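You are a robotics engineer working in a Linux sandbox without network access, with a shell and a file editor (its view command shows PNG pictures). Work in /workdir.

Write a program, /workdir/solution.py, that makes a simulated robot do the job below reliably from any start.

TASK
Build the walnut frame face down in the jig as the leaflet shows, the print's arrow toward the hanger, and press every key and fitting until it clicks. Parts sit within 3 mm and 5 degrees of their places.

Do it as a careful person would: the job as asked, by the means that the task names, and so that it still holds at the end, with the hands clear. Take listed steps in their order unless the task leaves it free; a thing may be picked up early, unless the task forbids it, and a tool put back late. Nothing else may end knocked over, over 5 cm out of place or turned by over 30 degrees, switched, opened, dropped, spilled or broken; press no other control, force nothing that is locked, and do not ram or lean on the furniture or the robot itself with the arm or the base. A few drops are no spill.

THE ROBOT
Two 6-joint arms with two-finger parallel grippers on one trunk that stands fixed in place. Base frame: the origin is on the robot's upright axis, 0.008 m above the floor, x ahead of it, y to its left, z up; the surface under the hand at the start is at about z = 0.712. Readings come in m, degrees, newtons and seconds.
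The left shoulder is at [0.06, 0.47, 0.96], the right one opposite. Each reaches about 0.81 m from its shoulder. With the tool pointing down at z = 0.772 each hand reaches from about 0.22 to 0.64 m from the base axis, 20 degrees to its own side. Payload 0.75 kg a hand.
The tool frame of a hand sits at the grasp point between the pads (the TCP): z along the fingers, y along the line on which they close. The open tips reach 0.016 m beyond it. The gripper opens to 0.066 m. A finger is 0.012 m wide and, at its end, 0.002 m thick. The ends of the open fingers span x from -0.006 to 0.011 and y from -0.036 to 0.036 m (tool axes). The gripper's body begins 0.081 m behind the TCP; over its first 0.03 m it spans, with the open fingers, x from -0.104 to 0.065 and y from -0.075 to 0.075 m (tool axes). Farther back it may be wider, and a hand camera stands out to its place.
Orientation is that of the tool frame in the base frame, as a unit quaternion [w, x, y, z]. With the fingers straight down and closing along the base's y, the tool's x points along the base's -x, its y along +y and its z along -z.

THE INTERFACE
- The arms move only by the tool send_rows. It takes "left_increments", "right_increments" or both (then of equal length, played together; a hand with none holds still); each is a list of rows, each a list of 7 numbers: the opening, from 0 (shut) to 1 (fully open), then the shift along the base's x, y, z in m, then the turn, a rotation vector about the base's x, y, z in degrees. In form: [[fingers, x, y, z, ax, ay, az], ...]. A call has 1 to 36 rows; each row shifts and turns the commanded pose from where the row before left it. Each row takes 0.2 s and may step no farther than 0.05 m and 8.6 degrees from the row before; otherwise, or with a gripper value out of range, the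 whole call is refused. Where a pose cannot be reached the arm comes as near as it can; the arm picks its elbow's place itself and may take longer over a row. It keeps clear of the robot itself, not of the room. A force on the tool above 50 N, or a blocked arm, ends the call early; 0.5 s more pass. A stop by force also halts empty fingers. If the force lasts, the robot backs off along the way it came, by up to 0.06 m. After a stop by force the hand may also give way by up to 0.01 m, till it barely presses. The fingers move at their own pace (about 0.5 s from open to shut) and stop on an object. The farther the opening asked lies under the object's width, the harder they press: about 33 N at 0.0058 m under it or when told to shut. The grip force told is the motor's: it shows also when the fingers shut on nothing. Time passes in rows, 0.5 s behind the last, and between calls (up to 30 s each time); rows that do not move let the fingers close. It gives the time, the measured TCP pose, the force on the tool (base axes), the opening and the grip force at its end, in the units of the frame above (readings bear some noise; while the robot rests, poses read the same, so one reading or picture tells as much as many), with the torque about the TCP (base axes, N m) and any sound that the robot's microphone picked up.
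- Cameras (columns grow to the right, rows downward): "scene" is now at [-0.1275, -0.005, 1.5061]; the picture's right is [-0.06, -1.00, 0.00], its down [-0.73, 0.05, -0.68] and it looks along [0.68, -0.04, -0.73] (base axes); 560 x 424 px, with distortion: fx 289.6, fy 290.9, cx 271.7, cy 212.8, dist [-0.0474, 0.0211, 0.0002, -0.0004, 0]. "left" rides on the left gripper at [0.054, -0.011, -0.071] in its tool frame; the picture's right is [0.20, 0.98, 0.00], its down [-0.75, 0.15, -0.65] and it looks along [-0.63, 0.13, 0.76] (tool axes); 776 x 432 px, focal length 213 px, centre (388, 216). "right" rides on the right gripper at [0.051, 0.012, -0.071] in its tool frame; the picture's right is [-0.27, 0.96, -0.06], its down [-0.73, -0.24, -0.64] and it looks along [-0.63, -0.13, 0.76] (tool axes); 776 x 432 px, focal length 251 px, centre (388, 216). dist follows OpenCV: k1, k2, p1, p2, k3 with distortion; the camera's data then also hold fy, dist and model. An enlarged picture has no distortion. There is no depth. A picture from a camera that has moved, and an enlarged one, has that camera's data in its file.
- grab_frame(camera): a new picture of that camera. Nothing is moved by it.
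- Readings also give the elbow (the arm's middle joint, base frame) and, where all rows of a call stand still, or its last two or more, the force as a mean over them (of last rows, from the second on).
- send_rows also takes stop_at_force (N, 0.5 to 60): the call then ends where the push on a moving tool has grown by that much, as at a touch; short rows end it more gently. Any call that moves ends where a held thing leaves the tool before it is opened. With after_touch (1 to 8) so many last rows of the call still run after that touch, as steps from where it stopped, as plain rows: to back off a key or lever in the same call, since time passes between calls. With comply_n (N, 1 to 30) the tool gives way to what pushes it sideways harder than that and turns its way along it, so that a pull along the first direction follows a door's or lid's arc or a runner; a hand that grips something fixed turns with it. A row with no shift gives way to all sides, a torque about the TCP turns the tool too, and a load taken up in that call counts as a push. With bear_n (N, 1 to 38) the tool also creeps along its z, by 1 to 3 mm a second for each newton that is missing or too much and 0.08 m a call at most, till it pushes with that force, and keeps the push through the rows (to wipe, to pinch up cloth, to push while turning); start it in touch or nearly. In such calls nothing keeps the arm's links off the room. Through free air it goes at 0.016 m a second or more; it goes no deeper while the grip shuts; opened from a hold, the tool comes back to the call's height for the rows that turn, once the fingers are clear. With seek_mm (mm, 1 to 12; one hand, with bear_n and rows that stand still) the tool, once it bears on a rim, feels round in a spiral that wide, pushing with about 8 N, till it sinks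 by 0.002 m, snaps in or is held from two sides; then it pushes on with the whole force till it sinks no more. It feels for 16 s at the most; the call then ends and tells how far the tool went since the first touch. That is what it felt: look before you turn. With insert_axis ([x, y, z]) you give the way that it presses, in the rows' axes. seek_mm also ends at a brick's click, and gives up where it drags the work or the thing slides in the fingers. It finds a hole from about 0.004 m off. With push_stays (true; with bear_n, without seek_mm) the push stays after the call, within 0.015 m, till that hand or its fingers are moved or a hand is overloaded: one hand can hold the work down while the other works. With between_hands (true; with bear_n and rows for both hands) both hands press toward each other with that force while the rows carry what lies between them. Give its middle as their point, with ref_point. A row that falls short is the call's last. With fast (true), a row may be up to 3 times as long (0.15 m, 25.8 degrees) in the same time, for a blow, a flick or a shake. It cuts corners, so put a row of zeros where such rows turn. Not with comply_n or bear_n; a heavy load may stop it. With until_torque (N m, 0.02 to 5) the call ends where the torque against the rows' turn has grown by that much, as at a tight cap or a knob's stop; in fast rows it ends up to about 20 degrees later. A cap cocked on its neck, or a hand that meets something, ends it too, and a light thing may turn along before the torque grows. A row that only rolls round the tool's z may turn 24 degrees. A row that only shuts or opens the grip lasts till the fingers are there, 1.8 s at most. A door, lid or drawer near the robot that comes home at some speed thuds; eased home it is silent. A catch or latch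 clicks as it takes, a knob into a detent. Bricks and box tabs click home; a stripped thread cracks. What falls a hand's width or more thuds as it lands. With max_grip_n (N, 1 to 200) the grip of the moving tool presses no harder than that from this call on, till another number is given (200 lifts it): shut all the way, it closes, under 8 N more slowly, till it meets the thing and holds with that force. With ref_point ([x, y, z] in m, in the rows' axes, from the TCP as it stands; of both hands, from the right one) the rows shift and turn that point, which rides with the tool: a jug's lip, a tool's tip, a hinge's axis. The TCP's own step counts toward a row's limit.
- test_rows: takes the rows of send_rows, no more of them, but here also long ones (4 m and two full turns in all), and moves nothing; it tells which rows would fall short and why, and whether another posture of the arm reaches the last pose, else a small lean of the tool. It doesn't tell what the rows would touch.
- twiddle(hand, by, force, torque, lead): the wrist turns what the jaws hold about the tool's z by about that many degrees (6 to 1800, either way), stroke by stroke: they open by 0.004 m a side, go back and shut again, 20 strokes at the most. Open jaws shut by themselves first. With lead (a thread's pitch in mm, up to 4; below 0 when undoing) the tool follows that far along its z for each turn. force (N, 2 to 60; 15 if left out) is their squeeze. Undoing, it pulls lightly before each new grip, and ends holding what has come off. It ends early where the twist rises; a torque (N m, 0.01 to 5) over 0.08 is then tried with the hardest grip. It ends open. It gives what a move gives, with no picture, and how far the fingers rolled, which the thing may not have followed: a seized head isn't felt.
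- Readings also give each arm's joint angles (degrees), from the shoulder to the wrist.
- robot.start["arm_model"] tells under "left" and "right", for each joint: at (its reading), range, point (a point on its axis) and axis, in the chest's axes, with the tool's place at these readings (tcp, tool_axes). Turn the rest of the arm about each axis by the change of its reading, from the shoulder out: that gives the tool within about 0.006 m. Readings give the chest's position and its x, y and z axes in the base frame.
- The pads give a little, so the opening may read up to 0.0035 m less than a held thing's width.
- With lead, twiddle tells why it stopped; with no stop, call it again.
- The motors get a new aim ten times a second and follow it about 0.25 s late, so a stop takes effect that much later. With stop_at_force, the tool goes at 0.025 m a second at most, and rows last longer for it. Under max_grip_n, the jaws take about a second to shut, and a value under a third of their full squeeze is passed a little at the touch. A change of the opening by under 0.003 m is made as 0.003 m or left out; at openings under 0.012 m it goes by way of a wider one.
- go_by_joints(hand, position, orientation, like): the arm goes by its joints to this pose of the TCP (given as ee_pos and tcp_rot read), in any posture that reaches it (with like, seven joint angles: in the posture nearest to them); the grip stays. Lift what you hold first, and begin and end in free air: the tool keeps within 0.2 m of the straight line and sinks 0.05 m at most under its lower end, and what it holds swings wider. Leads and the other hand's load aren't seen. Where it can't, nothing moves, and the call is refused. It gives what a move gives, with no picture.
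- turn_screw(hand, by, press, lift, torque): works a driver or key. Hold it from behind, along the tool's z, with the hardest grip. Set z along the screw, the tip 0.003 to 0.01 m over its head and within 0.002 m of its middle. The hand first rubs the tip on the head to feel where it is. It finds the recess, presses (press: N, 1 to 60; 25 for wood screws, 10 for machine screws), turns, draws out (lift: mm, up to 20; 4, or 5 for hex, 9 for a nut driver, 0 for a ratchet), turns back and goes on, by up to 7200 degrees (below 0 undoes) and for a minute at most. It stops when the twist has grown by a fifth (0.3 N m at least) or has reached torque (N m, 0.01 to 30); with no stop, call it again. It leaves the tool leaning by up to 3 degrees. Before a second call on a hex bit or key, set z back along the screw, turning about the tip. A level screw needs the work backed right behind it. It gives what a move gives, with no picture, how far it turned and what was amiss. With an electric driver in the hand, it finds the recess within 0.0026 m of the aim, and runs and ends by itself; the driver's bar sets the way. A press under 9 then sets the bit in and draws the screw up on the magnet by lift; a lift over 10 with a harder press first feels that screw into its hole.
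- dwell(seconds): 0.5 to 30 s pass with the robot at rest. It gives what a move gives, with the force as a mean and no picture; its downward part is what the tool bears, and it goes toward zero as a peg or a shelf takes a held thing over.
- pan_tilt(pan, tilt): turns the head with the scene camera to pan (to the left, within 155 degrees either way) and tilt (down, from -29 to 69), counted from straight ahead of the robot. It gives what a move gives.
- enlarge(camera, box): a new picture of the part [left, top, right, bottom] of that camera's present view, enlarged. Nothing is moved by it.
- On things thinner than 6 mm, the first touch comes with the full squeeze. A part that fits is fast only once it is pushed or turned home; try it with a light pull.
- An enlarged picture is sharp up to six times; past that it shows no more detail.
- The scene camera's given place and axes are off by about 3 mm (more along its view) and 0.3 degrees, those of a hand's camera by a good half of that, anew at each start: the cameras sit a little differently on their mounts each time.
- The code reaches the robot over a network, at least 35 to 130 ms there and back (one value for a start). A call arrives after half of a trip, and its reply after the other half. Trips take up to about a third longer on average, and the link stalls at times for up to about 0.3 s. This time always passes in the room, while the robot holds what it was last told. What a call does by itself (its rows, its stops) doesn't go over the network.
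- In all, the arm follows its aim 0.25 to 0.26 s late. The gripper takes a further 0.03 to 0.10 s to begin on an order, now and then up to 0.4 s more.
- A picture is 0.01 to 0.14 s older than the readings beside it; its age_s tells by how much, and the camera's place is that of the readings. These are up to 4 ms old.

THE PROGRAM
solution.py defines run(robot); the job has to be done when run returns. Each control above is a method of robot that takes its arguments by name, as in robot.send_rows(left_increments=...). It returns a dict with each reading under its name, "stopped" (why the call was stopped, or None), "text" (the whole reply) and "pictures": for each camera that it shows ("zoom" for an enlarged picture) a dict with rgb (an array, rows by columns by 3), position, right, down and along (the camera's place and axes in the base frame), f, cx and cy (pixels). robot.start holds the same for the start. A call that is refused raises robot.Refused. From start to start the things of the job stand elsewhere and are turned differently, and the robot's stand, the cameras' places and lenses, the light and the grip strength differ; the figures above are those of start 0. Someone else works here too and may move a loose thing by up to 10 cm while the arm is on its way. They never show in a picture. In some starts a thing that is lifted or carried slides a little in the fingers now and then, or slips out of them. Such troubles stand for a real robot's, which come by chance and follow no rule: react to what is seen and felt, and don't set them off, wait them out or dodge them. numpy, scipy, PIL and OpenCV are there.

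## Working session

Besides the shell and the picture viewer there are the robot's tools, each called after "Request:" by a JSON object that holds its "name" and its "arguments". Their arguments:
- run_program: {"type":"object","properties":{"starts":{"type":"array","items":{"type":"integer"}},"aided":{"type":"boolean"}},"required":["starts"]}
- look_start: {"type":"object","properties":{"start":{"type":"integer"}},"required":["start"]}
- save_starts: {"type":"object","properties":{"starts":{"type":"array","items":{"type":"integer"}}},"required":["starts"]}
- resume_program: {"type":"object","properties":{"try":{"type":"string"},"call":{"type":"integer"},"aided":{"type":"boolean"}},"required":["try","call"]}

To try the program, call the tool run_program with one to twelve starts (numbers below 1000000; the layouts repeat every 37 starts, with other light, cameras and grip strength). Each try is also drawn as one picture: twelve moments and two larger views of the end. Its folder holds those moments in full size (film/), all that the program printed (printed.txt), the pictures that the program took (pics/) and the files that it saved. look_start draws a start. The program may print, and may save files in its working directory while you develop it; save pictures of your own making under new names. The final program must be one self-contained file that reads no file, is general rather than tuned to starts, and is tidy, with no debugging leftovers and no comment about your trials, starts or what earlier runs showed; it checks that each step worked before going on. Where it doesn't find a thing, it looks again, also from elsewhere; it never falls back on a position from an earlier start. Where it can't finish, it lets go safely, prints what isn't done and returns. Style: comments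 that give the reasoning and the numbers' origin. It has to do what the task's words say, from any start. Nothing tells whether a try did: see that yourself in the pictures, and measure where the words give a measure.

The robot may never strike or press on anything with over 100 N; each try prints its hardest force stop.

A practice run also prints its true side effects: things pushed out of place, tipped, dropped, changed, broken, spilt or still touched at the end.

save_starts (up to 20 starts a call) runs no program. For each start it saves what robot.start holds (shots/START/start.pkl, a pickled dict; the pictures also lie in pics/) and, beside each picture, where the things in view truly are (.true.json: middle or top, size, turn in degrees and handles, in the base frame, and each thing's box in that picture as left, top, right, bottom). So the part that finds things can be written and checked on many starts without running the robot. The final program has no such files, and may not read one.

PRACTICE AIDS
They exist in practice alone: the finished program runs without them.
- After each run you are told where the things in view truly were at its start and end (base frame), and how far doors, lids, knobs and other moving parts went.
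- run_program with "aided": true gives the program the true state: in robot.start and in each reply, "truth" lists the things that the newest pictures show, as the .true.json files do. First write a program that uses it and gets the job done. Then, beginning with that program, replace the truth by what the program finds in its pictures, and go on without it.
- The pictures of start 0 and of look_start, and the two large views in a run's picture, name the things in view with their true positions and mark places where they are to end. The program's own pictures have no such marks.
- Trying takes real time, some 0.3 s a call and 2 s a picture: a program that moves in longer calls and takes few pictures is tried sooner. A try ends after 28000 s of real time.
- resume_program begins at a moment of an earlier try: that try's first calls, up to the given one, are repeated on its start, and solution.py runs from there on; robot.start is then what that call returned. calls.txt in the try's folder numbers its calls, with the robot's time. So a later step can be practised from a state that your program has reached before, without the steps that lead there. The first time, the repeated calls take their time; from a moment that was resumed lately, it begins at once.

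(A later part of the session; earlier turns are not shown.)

```bash
cd /workdir && ls && ls runs | tail -20 && wc -l src/*
```

```text
b.sh
dry.sh
exp
mont.py
o.sh
pics
rep
runs
shots
solution.py
src
start0
v
029_start20
030_start1
030_start13
030_start19
030_start20
030_start4
030_start5
031_start20
032_start38
032_start43
032_start46
032_start49
032_start52
032_start55
032_start56
032_start57
032_start58
032_start59
032_start60
032_start61
   161 src/10_geometry.py
   153 src/20_shapes.py
   277 src/30_vision.py
    62 src/40_kinematics.py
   323 src/50_arm.py
   269 src/60_bench.py
   106 src/70_calibration.py
   165 src/75_grasps.py
   716 src/80_job.py
  2232 total
```

```bash
cd /workdir && cat src/80_job.py
```

```text
# ---------------------------------------------------------------------------------------------
# The job.
# ---------------------------------------------------------------------------------------------

class Worker:
    def __init__(self, robot):
        self.link, self.bench = Link(robot), Bench()
        self.arms = self.left, self.right = [Arm(self.link, self.bench, side) for side in ("left", "right")]
        self.lens = robot.start["pictures"]["scene"]
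        self.frame = {}         # the mouldings in the jig, by the number of their side
        self.mounted = []       # all parts that are in their places
        self.chosen = self.source = None    # the part in work, and where it was last taken from
        self.astray = None      # a part that was lost, and the arm that lost it
        self.sheet_way = ()     # the stances planned for the sheet in work
        self.eye = None         # the true pose of the head's camera

    def overview(self):
        """The whole bench from the head, in eight enlarged tiles, with both arms out of the way."""
        for arm in self.arms:
            arm.park()
        lens = self.lens
        centre, half = np.array([lens["cx"], lens["cy"]]), lens["f"] * np.array([0.2, 0.15])
        middles = [centre + lens["f"] * np.array([u, v]) for v in (-0.12, 0.14) for u in (-0.51, -0.17, 0.17, 0.51)]
        return stitched([self.link.picture("scene", np.r_[m - half, m + half]) for m in middles])

    def prepare(self):
        self.link.call("pan_tilt", pan=0, tilt=52)
        self.lens = self.link.picture("scene")
        view = self.overview()
        self.bench.survey(view)
        Calibration(self.bench, self.arms).run()
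        fit([view], self.bench.bodies, self.bench.of("jig", "rack", "long", "short"), [([view], spread(15, 15, 0.3, 0.3))], (25, 10, 3))
        self.eye = view.T
        self.review()
        # Parts that the head can't see are looked for now, so that nothing is set down on them.
        for kind, count in LOOSE.items():
            while len(self.bench.of(kind)) < count and self.search(kind):
                pass

    def review(self):
        """Look over the bench anew, and follow the loose parts that someone has moved."""
        bench, view = self.bench, self.overview()
        view.T = self.eye
        for kind in LOOSE:
            bodies, known = bench.bodies, [b for b in bench.of(kind) if b not in self.mounted]
            bench.bodies = [b for b in bodies if b not in known]
            seen = bench.seek(view, kind, len(known)) if known else []
            bench.bodies = bodies
            while seen:
                old, new = min(itertools.product(known, seen), key=lambda pair: norm(pair[0].middle - pair[1].middle))
                if 0.01 < norm(old.middle - new.middle) < 0.12:
                    note("MOVED", kind, old.middle / MM, new.middle / MM)
                    old.T = new.T
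                known.remove(old)
                seen.remove(new)

    # ----- finding and taking a part

    def hold_up(self, arm, view, things, doubt=spread(1.2, 1.2, 0.3, 0.3), reaches=(8, 4, 3)):
        """Fit things, given with their doubts, and with them the tool's true pose, which the arm takes over."""
        views = view if isinstance(view, list) else [view]
        bodies = self.bench.bodies + arm.riders()
        groups = [(list(key) if isinstance(key, tuple) else [key], leeway) for key, leeway in things.items()]
        found = fit(views, bodies, sum((group for group, _ in groups), [self.bench.jig]), [(views, doubt)] + groups, reaches)
        arm.trim = views[0].T @ inv(arm.chain.tool(arm.joints))
        return found

    def spot(self, arm, part):
        """Look at a part from close by; returns whether it lies about where it was thought to."""
        large = part.kind in ("long", "short")
        view = arm.look() if large else arm.look(part.middle, part.shape.radius + 0.012)
        before = part.T
        match = self.bench.settle(view, part, 8 * MM, arm.riders(), (0, 20, -20) if part.kind == "key" else (0,), spread(4, 0, 0, 8))
        if match > 0.3:
            match = self.hold_up(arm, view, {part: spread(3, 0, 0, 3)})[part][0]
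        if match < ENOUGH.get(part.kind, 0.6):
            part.T = before
            return False
        if part.kind == "hanger" and part.T[2, 2] > 0.9 and roughness(view, part, 1) > roughness(view, part, -1):
            part.T = part.T @ turn(EZ * math.pi)
        return True

    def find_again(self, part, arm):
        """Find a part that is not where it was: by this hand's camera, or else by the others."""
        if part in self.bench.bodies:
            self.bench.bodies.remove(part)
        view = arm.look_sharply()
        self.hold_up(arm, view, {})
        found = self.bench.seek(view, part.kind, 1, arm.riders(), fallen=True) or self.search(part.kind, fallen=True)
        snap(view, self.bench.bodies + arm.riders(), found); note("AGAIN", [(f.middle / MM, tilt_of(f.T) / DEG) for f in found])
        if not found:
            raise Trouble(f"a {part.kind} is no longer where it was")
        part.T, part.hand = found[0].T, None
        self.bench.bodies[self.bench.bodies.index(found[0])] = part

    def search(self, kind, fallen=False):
        """Find one more part of this kind: from the head, or else from the hands, first where the head can't see."""
        bench, view = self.bench, self.overview()
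        view.T = self.eye
        found = bench.seek(view, kind, 1, (), fallen)
        x, y = np.meshgrid(np.arange(-0.23, 0.27, 0.012), np.arange(-0.46, 0.5, 0.012))
        grid = apply(bench.jig.T, np.c_[x.ravel(), y.ravel(), np.full(x.size, -0.01)])
        bare = np.min([b.distance(grid) for b in bench.bodies], 0) > 0.012
        bare &= np.min([norm(grid[:, :2] - arm.shoulder[:2]) for arm in self.arms], 0) < 0.73
        bare &= (x.ravel() < 0.12) | (np.abs(apply(inv(bench.of("leaflet")[0].T), grid)[:, 1]) > 0.22)

        def shows(view, riders=(), limit=9):
            uv = view.project(grid)
            some = np.flatnonzero(view.inside(uv, 20) & (norm(grid - view.camera[:3, 3]) < limit))
            seen = np.zeros(len(grid), np.uint8)
            seen[some] = view.cast([*bench.bodies, bench.deck, *riders], uv[some])[0] == 9
            return bare & (cv2.erode((seen | ~bare).reshape(x.shape), np.ones((2, 2))).ravel() > 0)

        wanted, vantages = np.where(shows(view), 0.03, 1.0), []
        for arm, azimuth, lean, roll in itertools.product(() if found else self.arms, range(0, 61, 12), (10, 35), (-135, -90, 90, 135)):
            heading = -arm.sign * azimuth
            over = (arm.shoulder + rot(EZ * heading * DEG) @ EX * (0.3 + lean / 90)) * (1, 1, 0) + EZ * (bench.table + 0.19)
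            T = arm.within_reach(pose(tool_axes(heading, lean, roll), over))
            if arm.room(arm.reach(T)) > 0.025:
                vantages.append((shows(View(arm.lens, T, arm.mount, arm.side), arm.riders(), 0.42), arm, T))
        for _ in range(0 if found else 6):
            seen, arm, T = max(vantages, key=lambda vantage: vantage[0] @ wanted)
            wanted[seen] *= 0.01
            self.other(arm).park()
            arm.travel(T, WIDEST)
            view = arm.look_sharply()
            fit([view], bench.bodies + arm.riders(), bench.of("jig", "rack"), [([view], spread(3, 3, 0.5, 0.5))], (15, 6, 3))
            found = bench.seek(view, kind, 1, arm.riders(), fallen)
            snap(view, bench.bodies + arm.riders(), bench.bodies)
            if found:
                break
        note("found", kind, [f.middle / MM for f in found])
        return found

    def take(self, part, how):
        """Close the fingers on the part; returns False if it turns out to lie otherwise than planned."""
        part.T = how.place
        arm, relative = how.arm, inv(part.T) @ how.T
        self.other(arm).park()
        over = apply(part.T, part.shape.corners)[:, 2].max() - apply(how.T, TIP)[2]
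        arm.travel(arm.within_reach(shift(EZ * (over + 0.022)) @ how.T), how.span + 0.012 + 2.5 * how.play)
        if not self.spot(arm, part):
            self.find_again(part, arm)
            return False
        if part.kind in ROUND and abs(part.T[2, 2]) > 0.9:
            part.T[:3, :3] = how.place[:3, :3]
        if abs(difference(part.T, how.place)[5]) > 15 * DEG:
            return False
        arm.opening = how.span + 2 * how.play
        goal = part.T @ relative
        arm.straight(shift(EZ * (over + 8 * MM)) @ goal)
        miss = arm.lower_to(goal, tries=3)
        if norm(miss[:2]) > 3.5 * MM or miss[2] < -3 * MM:
            raise Trouble(f"the fingers did not get around the {part.kind}")
        width = arm.grip(0)
        fits = -4 * MM < width - how.grasp.width < 2 * MM
        if fits or (part.kind == "key" and 4 * MM < width < 0.018):     # a key that has caught by its corners is moved on
            # The fingers have centred and squared the part between them.
            inside, pinch = inv(arm.pose) @ part.T, apply(how.grasp.T, TIP)
            up, across = unit(inside[:3, 2] * (1, 0, 1)), how.grasp.T[:3, 1]
            R = np.c_[cross(EY, up), EY, up] @ np.c_[cross(across, EZ), across, EZ].T
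            self.bench.bodies.remove(part)
            part.T, part.hand, arm.held = pose(R, apply(inside, pinch) * (1, 0, 1) - R @ pinch), arm.side, part
            self.source = arm.pose @ part.T
        if not fits:
            raise Trouble(f"the fingers closed to {width / MM:.0f} mm on the {part.kind}")
        return True

    def other(self, arm):
        return self.right if arm is self.left else self.left

    def let_go(self, arm, play=4 * MM):
        part = arm.held
        part.T, part.hand, arm.held = arm.pose @ part.T, None, None
        self.bench.bodies.append(part)
        arm.grip(arm.width + 3 * MM + 2 * play)

    def carry(self, arm, place, height):
        """Bring the load to this height above place."""
        arm.travel(arm.within_reach(shift(height * EZ) @ place @ inv(arm.held.T)))

    def check_hold(self, arm, view, place):
        """Find how the load sits, where it may have slid or turned between the pads by more than a fit can follow.
        Returns whether it is seen there, and can still be brought to place."""
        part, bodies, tries = arm.held, self.bench.bodies + arm.riders(), []
        planned, pixels = part.T, view.f / norm(TIP - arm.mount[:3, 3])

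        def fitted(T):
            part.T = T
            share, count = [fit([view], bodies, [part], [([part], IN_HAND)], (max(8, pixels * 2 * MM), 4, 3))[part] for _ in range(2)][1]
            return share * count / (count + 3), part.T

        best = fitted(planned)
        for x, z, tilt in itertools.product((-8, -4, 0, 4, 8), range(-12, 10, 3), range(-30, 31, 10)) if best[0] < 0.75 else ():
            part.T = shift(TIP + np.array([x, 0, z]) * MM) @ turn(EY * tilt * DEG) @ shift(-TIP) @ planned
            tries.append((slide(view, [Edges(view, part, bodies, 6)], pixels * MM, max(1, round(pixels * 0.7 * MM)))[1], part.T))
        for _, T in sorted(tries, key=lambda t: -t[0])[:8]:
            match, T = fitted(T)
            best = max(best, (match - 0.08, T), key=lambda b: b[0])
        match, part.T = best
        off = difference(part.T @ inv(planned) @ shift(TIP), shift(TIP))
        note("  hold", round(match, 2), len(tries), tw(off))
        return match > 0.4 and bool((norm(off[:3]) < 2.5 * MM and norm(off[3:]) < 5 * DEG) or as_held(arm, [(0, place)]))

    def set_down(self, arm, place):
        part = arm.held
        self.carry(arm, place, 0.015)
        self.check_hold(arm, arm.look(), place)
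        arm.straight(place @ inv(part.T), -2 * EZ, 0.008)
        if arm.miss(place @ inv(part.T), TIP)[2] < -9 * MM:
            raise Trouble(f"something lies where the {part.kind} was to be set down")
        self.let_go(arm)
        part.T = shift((part.T - place)[:3, 3] * (1, 1, 0)) @ place

    def plan_leg(self, part, places):
        """The next leg of the part's way. Sheets that leave the hand no room are first slid along their slots."""
        bench, standing = self.bench, [s for s in self.bench.of(*SHEETS) if s not in self.mounted]
        best, slid, poses = next_leg(self.arms, part, places), None, [s.T for s in standing]
        if part.kind == "key" and standing and (best[0] == math.inf or best[1].cramp > 1):
            # At 50 mm aside, a sheet's middle is still 25 mm inside the rack.
            for (goals, extra), aside in itertools.product(((places, 3), (free_spots(bench, part), 40)), bench.mm(-50, 50, 0)):
                for sheet in standing:
                    sheet.T = bench.sheet_in_slot(sheet.kind, aside).T
                leg = next_leg(self.arms, part, goals) if best[0] > extra else best
                if leg[0] + extra < best[0]:
                    best, slid = (leg[0] + extra, *leg[1:3], leg[3] and goals is places), aside
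            for sheet, T in zip(standing, poses):
                sheet.T = T
        if best[0] == math.inf:
            raise Trouble(f"no hand can bring the {part.kind} to its place")
        for sheet in standing if slid is not None else ():
            self.slide_sheet(sheet, slid)
        return best[1:]

    def fetch(self, part, places):
        """Take the part in a grasp in which it can be put at one of its places; returns the arm and that pose."""
        for _ in range(7):
            taking, leaving, arrives = self.plan_leg(part, places)
            if self.take(part, taking):
                if arrives:
                    return taking.arm, leaving.place
                self.set_down(taking.arm, leaving.place)
        raise Trouble(f"the {part.kind} could not be taken the right way")

    # ----- step 2: the mouldings

    def lay_moulding(self, side):
        """The stops leave it about 1 mm all round, less than the arm can aim for, so it is rubbed into place."""
        bench, seat, part = self.bench, self.bench.sides()[side], self.choose("short" if side % 2 else "long")
        edge = shift(bench.mm(0, DIM["width"], 0))
        # Where the arms are too short for the far one, it is set down rolled back, or short of its place.
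        places = [(angle / 4 + short / 5, seat @ edge @ shift(short * MM * EY) @ turn(-EX * angle * DEG) @ inv(edge))
                  for angle in (0, 8, 16) for short in (0, 10, 20)]
        arm, place = self.fetch(part, places if side == 0 else places[:1])
        # A long one comes down inside its place, clear of the stops; a short one outside, clear of the long ones.
        along, aside = seat[:3, 0], seat[:3, 1] * (4 * MM if part.kind == "long" else -2.5 * MM)
        self.carry(arm, shift(aside) @ place, bench.mm(DIM["stop_z" if part.kind == "long" else "height"]) + 0.012)
        view = arm.look()
        if not self.check_hold(arm, view, place):
            raise Trouble("a moulding has shifted in the fingers")
        self.hold_up(arm, view, {part: IN_HAND, **{m: spread(0.7, 0, 0, 0.3) for m in self.frame.values()}})
< truncated lines 264-441 >
...)
        bench.bodies.remove(sheet)

    def slide_sheet(self, sheet, aside):
        """Slide a sheet along its slot to so far aside of the rack's middle, and lean it back again."""
        bench, now = self.bench, (inv(self.bench.rack.T) @ sheet.T)[1, 3]
        tops = sheet_grasps(bench, 1)
        plan = best_pair(*(stances([self.right], tops, sheet, bench.hanging(sheet.kind, y)) for y in (now, aside)))
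        if not plan[1:]:
            raise Trouble(f"the {sheet.kind} is in the way and can't be slid aside")
        arm = plan[1].arm
        self.grip_sheet(sheet, plan[1])
        arm.through([shift(bench.rack.T[:3, 0] * 3 * MM) @ plan[2].T @ inv(plan[1].T) @ arm.pose])
        self.let_go(arm, 0.012)
        sheet.T = bench.sheet_in_slot(sheet.kind, (inv(bench.rack.T) @ sheet.T)[1, 3]).T
        arm.rise(0.03)

    def pinch(self, arm, sheet, place):
        """Shut the fingers on a sheet, which is at place and comes to lie flat between them."""
        width = arm.grip(0)
        note("  pinch", width / MM, arm.reading("finger_force"))
        if not 0.4 * MM < width < 6 * MM:
            raise Trouble(f"the fingers closed to {width / MM:.1f} mm on the {sheet.kind}")
        inside = inv(arm.pose @ shift(TIP)) @ place
        inside = turn(cross(inside[:3, 2], EY * np.sign(inside[1, 2]))) @ inside
        inside[1, 3] = -inside[1, 2] * self.bench.mm(DIM["sheet_z"]) / 2
        sheet.T, sheet.hand, arm.held = shift(TIP) @ inside, arm.side, sheet

    def plan_sheet(self, sheet, place):
        """The stances on a sheet's way. It is laid by the edge that will be the near one, but comes from the rack by
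        its top edge. So the print and the backing, whose top goes to the far side, are passed to the other hand."""
        bench, tops = self.bench, sheet_grasps(self.bench, 1)
        takes = stances(self.arms, tops, sheet, bench.hanging(sheet.kind, (inv(bench.rack.T) @ sheet.T)[1, 3]))
        takes = {key: [s for s in options if s.arm.reach(shift(1.5 * LIFT[-1]) @ s.T) is not None] for key, options in takes.items()}

        def laying(arms, grasps, place):
            """The wrist needs room to roll on as the sheet is let down, which it has with the camera on the arm's side."""
            return {key: [s for s in options if s.T[1, 0] * s.arm.sign > 0] for key, options in stances(arms, grasps, sheet, [(0, place)]).items()}

        if sheet.kind in ("pane", "mount"):
            plan = best_pair(takes, laying(self.arms, tops, place @ turn(EZ * math.pi)))
            if plan[1:]:
                return plan[1:]
        bottoms, plans = sheet_grasps(bench, -1), []
        leaves = laying([self.left], bottoms, place)
        for x, roll in itertools.product((0.36, 0.42), range(0, 360, 45)):
            meeting = [(0, flat(x, 0, bench.table + 0.19, -90 * DEG) @ turn(EX * roll * DEG))]
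            if abs(meeting[0][1][:3, 2] @ self.eye[:3, 2]) > 0.5:
                first = best_pair({k: s for k, s in takes.items() if k[0] is self.right}, stances([self.right], tops, sheet, meeting))
                plans.append((first, best_pair(stances([self.left], bottoms, sheet, meeting), leaves)))
        first, second = min(plans, key=lambda plan: plan[0][0] + plan[1][0])
        if not (first[1:] and second[1:]):
            raise Trouble(f"no way was found to bring the {sheet.kind} to the frame")
        return first[1:] + second[1:]

    def fetch_sheet(self, sheet, place):
        """Get the sheet into the hand that will lay it, from wherever an earlier try has left it; returns the stance to lay it."""
        if not sheet.hand:
            self.sheet_way = self.plan_sheet(sheet, place)
            note("plan", *[(s.grasp.label, round(s.cost, 1), round(tilt_of(s.T) / DEG)) for s in self.sheet_way])
            arm = self.sheet_way[0].arm
            self.grip_sheet(sheet, self.sheet_way[0])
            arm.through([shift(step) @ arm.pose for step in LIFT])
            note("  lifted", arm.reading("force"))
        if sheet.hand != self.sheet_way[-1].arm.side:
            giving, taking = self.sheet_way[1:3]
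            self.left.park()
            self.right.travel(giving.T)
            self.left.travel(taking.T @ shift(-0.05 * EZ), 0.04)
            self.watch(self.right)
            there = self.right.pose @ sheet.T
            self.left.straight(there @ taking.grasp.T)
            self.left.lower_to(there @ taking.grasp.T)
            self.pinch(self.left, sheet, there)
            self.right.held = None
            self.right.grip(0.04)
            self.right.straight(self.right.pose @ shift(-0.06 * EZ))
        self.other(self.sheet_way[-1].arm).park()
        return self.sheet_way[-1]

    def lay_sheet(self, sheet):
        """Set the sheet's far edge into the rebate and let the near one down. A finger can't be drawn out from
        under it without dragging it along, so it is first rested on the near stud, and then pushed in."""
        if sheet in self.mounted:       # an earlier try has left it on the frame, and bedding it does the rest
            return
        bench, half = self.bench, self.bench.mm(DIM["sheet_x"])
        slope = shift(half * EX) @ turn(EY * 30 * DEG) @ shift(-half * EX)
        how = self.fetch_sheet(sheet, self.rebate(sheet) @ slope)
        arm, sloping, frame = how.arm, inv(self.rebate(sheet)) @ how.place, {tuple(self.frame.values()): spread(0.7, 0, 0, 0.3)}

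        def goal(x, y, z):
            return self.rebate(sheet) @ shift(np.array([x, y, z]) * MM) @ sloping @ inv(sheet.T)

        rim = self.rim(sheet) / MM
        short = -bench.mm(15) / MM      # brings its near edge 4 mm past the stud
        arm.travel(goal(short, 0, rim + 16))
        self.hold_up(arm, arm.look(), frame)
        self.watch(arm)
        edge = apply(sheet.T @ inv(sloping), half * EX)
        arm.lower_to(goal(short, 0, rim + 5), edge, MM)
        arm.through([goal(short, y, z) for y, z in ((0, -1), (2.5, -1.5), (-2.5, -2), (0, -1.5))])
        note("  edge", tw(arm.miss(goal(short, 0, 0), edge)), arm.reading("force")); self.watch(arm)
        self.let_go(arm, 11 * MM)
        seat = self.rebate(sheet)
        sheet.T = seat @ flat(0, 0, 0, yaw_of(sloping))
        self.mounted.append(sheet)
        # From here on the fingertips are steered, in mm from the near moulding's inner top edge.
        lip = seat @ shift((-half - MM, 0, rim * MM))
        lower = TIP - np.sign(arm.pose[2, 1]) * EY * arm.width / 2
        start = inv(lip) @ arm.pose @ shift(lower)

        def tip_at(x, z, point=TIP, least=17):
            """With the tool steeper than it was by at least so many degrees, and by more where the deck is in the way."""
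            for steeper in range(least, 60, 3):
                T = lip @ pose(rot(EY * steeper * DEG) @ start[:3, :3], (x * MM, start[1, 3], z * MM)) @ shift(-point)
                q = arm.reach(T)
                if q is None or arm.deck_room(q) > 3 * MM:
                    break
            return T

        x, _, z = start[:3, 3] / MM
        arm.through([tip_at(x / 3 - 2, z / 2 + 1, lower, 8), tip_at(-3, 2, lower)])
        note("  down", tw(arm.miss(tip_at(-3, 2, lower), lower)), arm.reading("force")); snap(arm.look(), [], [])
        arm.through([tip_at(-8, 1.5, lower), tip_at(-24, 1.5, lower), tip_at(-42, -3, lower)])
        arm.grip(0)
        arm.lower_to(tip_at(-25, 4)); snap(arm.look(), [], [])
        arm.through([tip_at(-14, 1.5), tip_at(-4, 0.5), tip_at(6, 1)])
        note("  pushed", tw(arm.miss(tip_at(6, 1), TIP)), arm.reading("force")); snap(arm.look(), [], [])
        arm.through([tip_at(-4, 2), tip_at(-12, 20)])

    def feel(self, sheet, x, y):
        """Set a fingertip on the sheet, so many mm from its middle; returns the arm and how much too high it lies."""
        spot = apply(self.rebate(sheet), self.bench.mm(x, y, 0) + sheet.shape.solids[0].high * EZ)
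        arm, T = self.press_stance(spot, sheet)
        self.other(arm).park()
        arm.travel(arm.within_reach(shift(0.025 * EZ) @ T), 0)
        for height in (5 * MM, -MM):        # in two steps, so as not to lean on a sheet that lies high
            if arm.miss(T, CORNER)[2] > -7.5 * MM or height > 0:
                arm.straight(shift(height * EZ) @ T, -2 * EZ, 0.006)
        self.hold_up(arm, arm.look(), {tuple(self.frame.values()): spread(0.5, 0, 0, 0.2)})
        note("  feel", x, y, tw(arm.miss(T, CORNER)), arm.reading("force"))
        return arm, -arm.miss(T, CORNER)[2]

    def bed_sheet(self, sheet):
        """A sheet that has caught on the rim stands nearly as high as that at one of two opposite corners.
        It is then rubbed round with a fingertip, until it drops in. A touch is good to about 1 mm."""
        for swing in (0, 3, 5, 8):
            if swing:
                arm, _ = self.feel(sheet, -10, 0)
                arm.rub([rot(EZ * k * 45 * DEG) @ EX * swing * MM for k in range(9)] + [0 * EX], 3, CORNER)
            proud = max(self.feel(sheet, x, y)[1] for x, y in ((42, 62), (-46, -40)))
            if proud < MM + 0.35 * self.rim(sheet):
                return
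        raise Trouble(f"the {sheet.kind} stands {proud / MM:.0f} mm proud")

    # ----- the whole job

    def choose(self, kind):
        """The loose part of this kind that lies farthest left: places are filled from left to right."""
        loose = [b for b in self.bench.of(kind) if b not in self.mounted] or self.search(kind)
        if not loose:
            raise Trouble(f"a {kind} was not found")
        if self.chosen not in loose:        # a second try goes on with the same part
            self.chosen = max(loose, key=lambda part: part.middle[1])
        return self.chosen

    def steps(self):
        """The leaflet's steps, each as its name, a method and what that works on."""
        bench = self.bench

        def from_left(seats):
            return sorted(seats, key=lambda seat: -seat.T[1, 3])

        for side, name in ((0, "far"), (2, "near"), (3, "right"), (1, "left")):
            yield f"laying the {name} moulding", self.lay_moulding, side
        # A key that is pressed fixes its corner as it stands, so all four go in first.
        sockets = from_left(key_seat(bench, self.frame[k], self.frame[(k + 1) % 4]) for k in range(4))
        yield from (("setting the keys in", self.insert, seat) for seat in sockets)
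        yield from (("pressing the keys", self.press, seat) for seat in sockets[::-1])
        for sheet in bench.of(*SHEETS):
            yield f"laying the {sheet.kind}", self.lay_sheet, sheet
            yield f"bedding the {sheet.kind}", self.bed_sheet, sheet
        for seat in from_left(button_seat(bench, m) for m in self.frame.values()) + backing_seats(bench, *bench.of("backing")):
            yield f"setting the {seat.kind}s on", self.insert, seat
            yield f"pressing the {seat.kind}s", self.press, seat

    def attempt(self, method, *things):
        """Try a step up to six times, and put things in order between the tries."""
        for number in range(6):
            try:
                if number:
                    self.recover()
                return method(*things)
            except Trouble as trouble:
                note("TROUBLE", trouble)
                last = trouble
        raise last

    def recover(self):
        """Free the hands, find what was lost, and look whether anything else has moved."""
        for arm in self.arms:
            self.free_hand(arm)
        if self.astray:
            (part, arm), self.astray = self.astray, None
            self.find_again(part, arm)
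        if self.eye is not None:
            self.review()

    def free_hand(self, arm):
        part = arm.held
        lost = part and arm.grip(0) < 0.6 * MM
        if lost:
            note("LOST", part.kind, arm.pose[:3, 3] / MM); snap(arm.look(), [], []); truth(None, self, [{"long": "long m", "short": "short m"}.get(part.kind, part.kind)])
        if part and part.kind in SHEETS:
            slot = self.bench.sheet_in_slot(part.kind, (inv(self.bench.rack.T) @ arm.pose @ part.T)[1, 3]).T
            away = norm((arm.pose @ part.T - slot)[:3, 3])
            if lost or away < 0.012:        # else the next try goes on with it
                self.let_go(arm, 0.012)
                part.T = slot
        elif lost:
            self.let_go(arm, WIDEST)
            self.bench.bodies.remove(part)
            self.astray = part, arm
        elif part:
            arm.rise(0.03)
            spots = [(cost + drop, shift(drop * MM * EZ) @ T) for cost, T in free_spots(self.bench, part) for drop in (0, 3, 6)]
            how = as_held(arm, spots)
            self.other(arm).park()
            self.set_down(arm, how.place if how else self.source)
        if arm.room(arm.joints) < 0.02:
            arm.rise(0.03)


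def roughness(view, hanger, side):
    """How much the colour varies along one edge of the hanger's bar: its teeth make it rough."""
    scale = hanger.shape.high[2] / DIM["boss_z"]
    x, y = np.meshgrid(np.arange(-8, 8, 0.25), side * (DIM["bar_w"] - np.array([0.8, 1.3, 1.8])))
    looks = opponent(view.sample(view.project(apply(hanger.T, np.dstack([x, y, np.full_like(x, DIM["bar_hi"])]) * scale))))
    note("  rough", side, norm(looks[:, 8:] - looks[:, :-8]).mean())
    return norm(looks[:, 8:] - looks[:, :-8]).mean()        # half a tooth apart


class Seat:
    """Where a part belongs, given on each of the bodies that hold it, and how far it slides to get there."""

    def __init__(self, kind, depth, places):
        self.kind, self.depth, self.places, self.bodies = kind, depth, places, list(places)

    @property
    def T(self):
        poses = [body.T @ place for body, place in self.places.items()]
        return nudged(poses[0], difference(poses[-1], poses[0]) / 2)


def key_seat(bench, first, second):
    """The socket in the mitre between two mouldings that follow each other."""
    c = DIM["notch_at"] / 2 ** 0.5
    places = {m: flat(*bench.mm(end * (DIM[m.kind] / 2 - c), c, DIM["height"] - DIM["key_z"]), end * 45 * DEG)
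              for m, end in ((first, 1), (second, -1))}
    return Seat("key", bench.mm(DIM["key_z"]), places)


def button_seat(bench, moulding):
    return Seat("button", bench.mm(DIM["stud_z"]), {moulding: shift(bench.mm(0, DIM["stud_at"], DIM["height"]))})


def backing_seats(bench, backing):
    """The two buffers, and the hanger with its teeth toward the middle of the frame."""
    places = [("buffer", DIM["buffer_x"], side * DIM["buffer_y"]) for side in (1, -1)] + [("hanger", DIM["hanger_x"], 0)]
    return [Seat(kind, bench.mm(6), {backing: flat(*bench.mm(x, y, DIM["sheet_z"]), -90 * DEG)}) for kind, x, y in places]


# The way out of a slot, leaning back a little, since a rising hand lags toward the robot.
LIFT = np.array([(2.5, 0, 4), (3, 0, 12), (4, 0, 26)]) * MM
# How a part may have moved between the fingers: along the tool's x and z, and about its y.
IN_HAND = np.diag([1.5 * MM, 0.3 * MM, 1.5 * MM, 1 * DEG, 2 * DEG, 0.7 * DEG])
```

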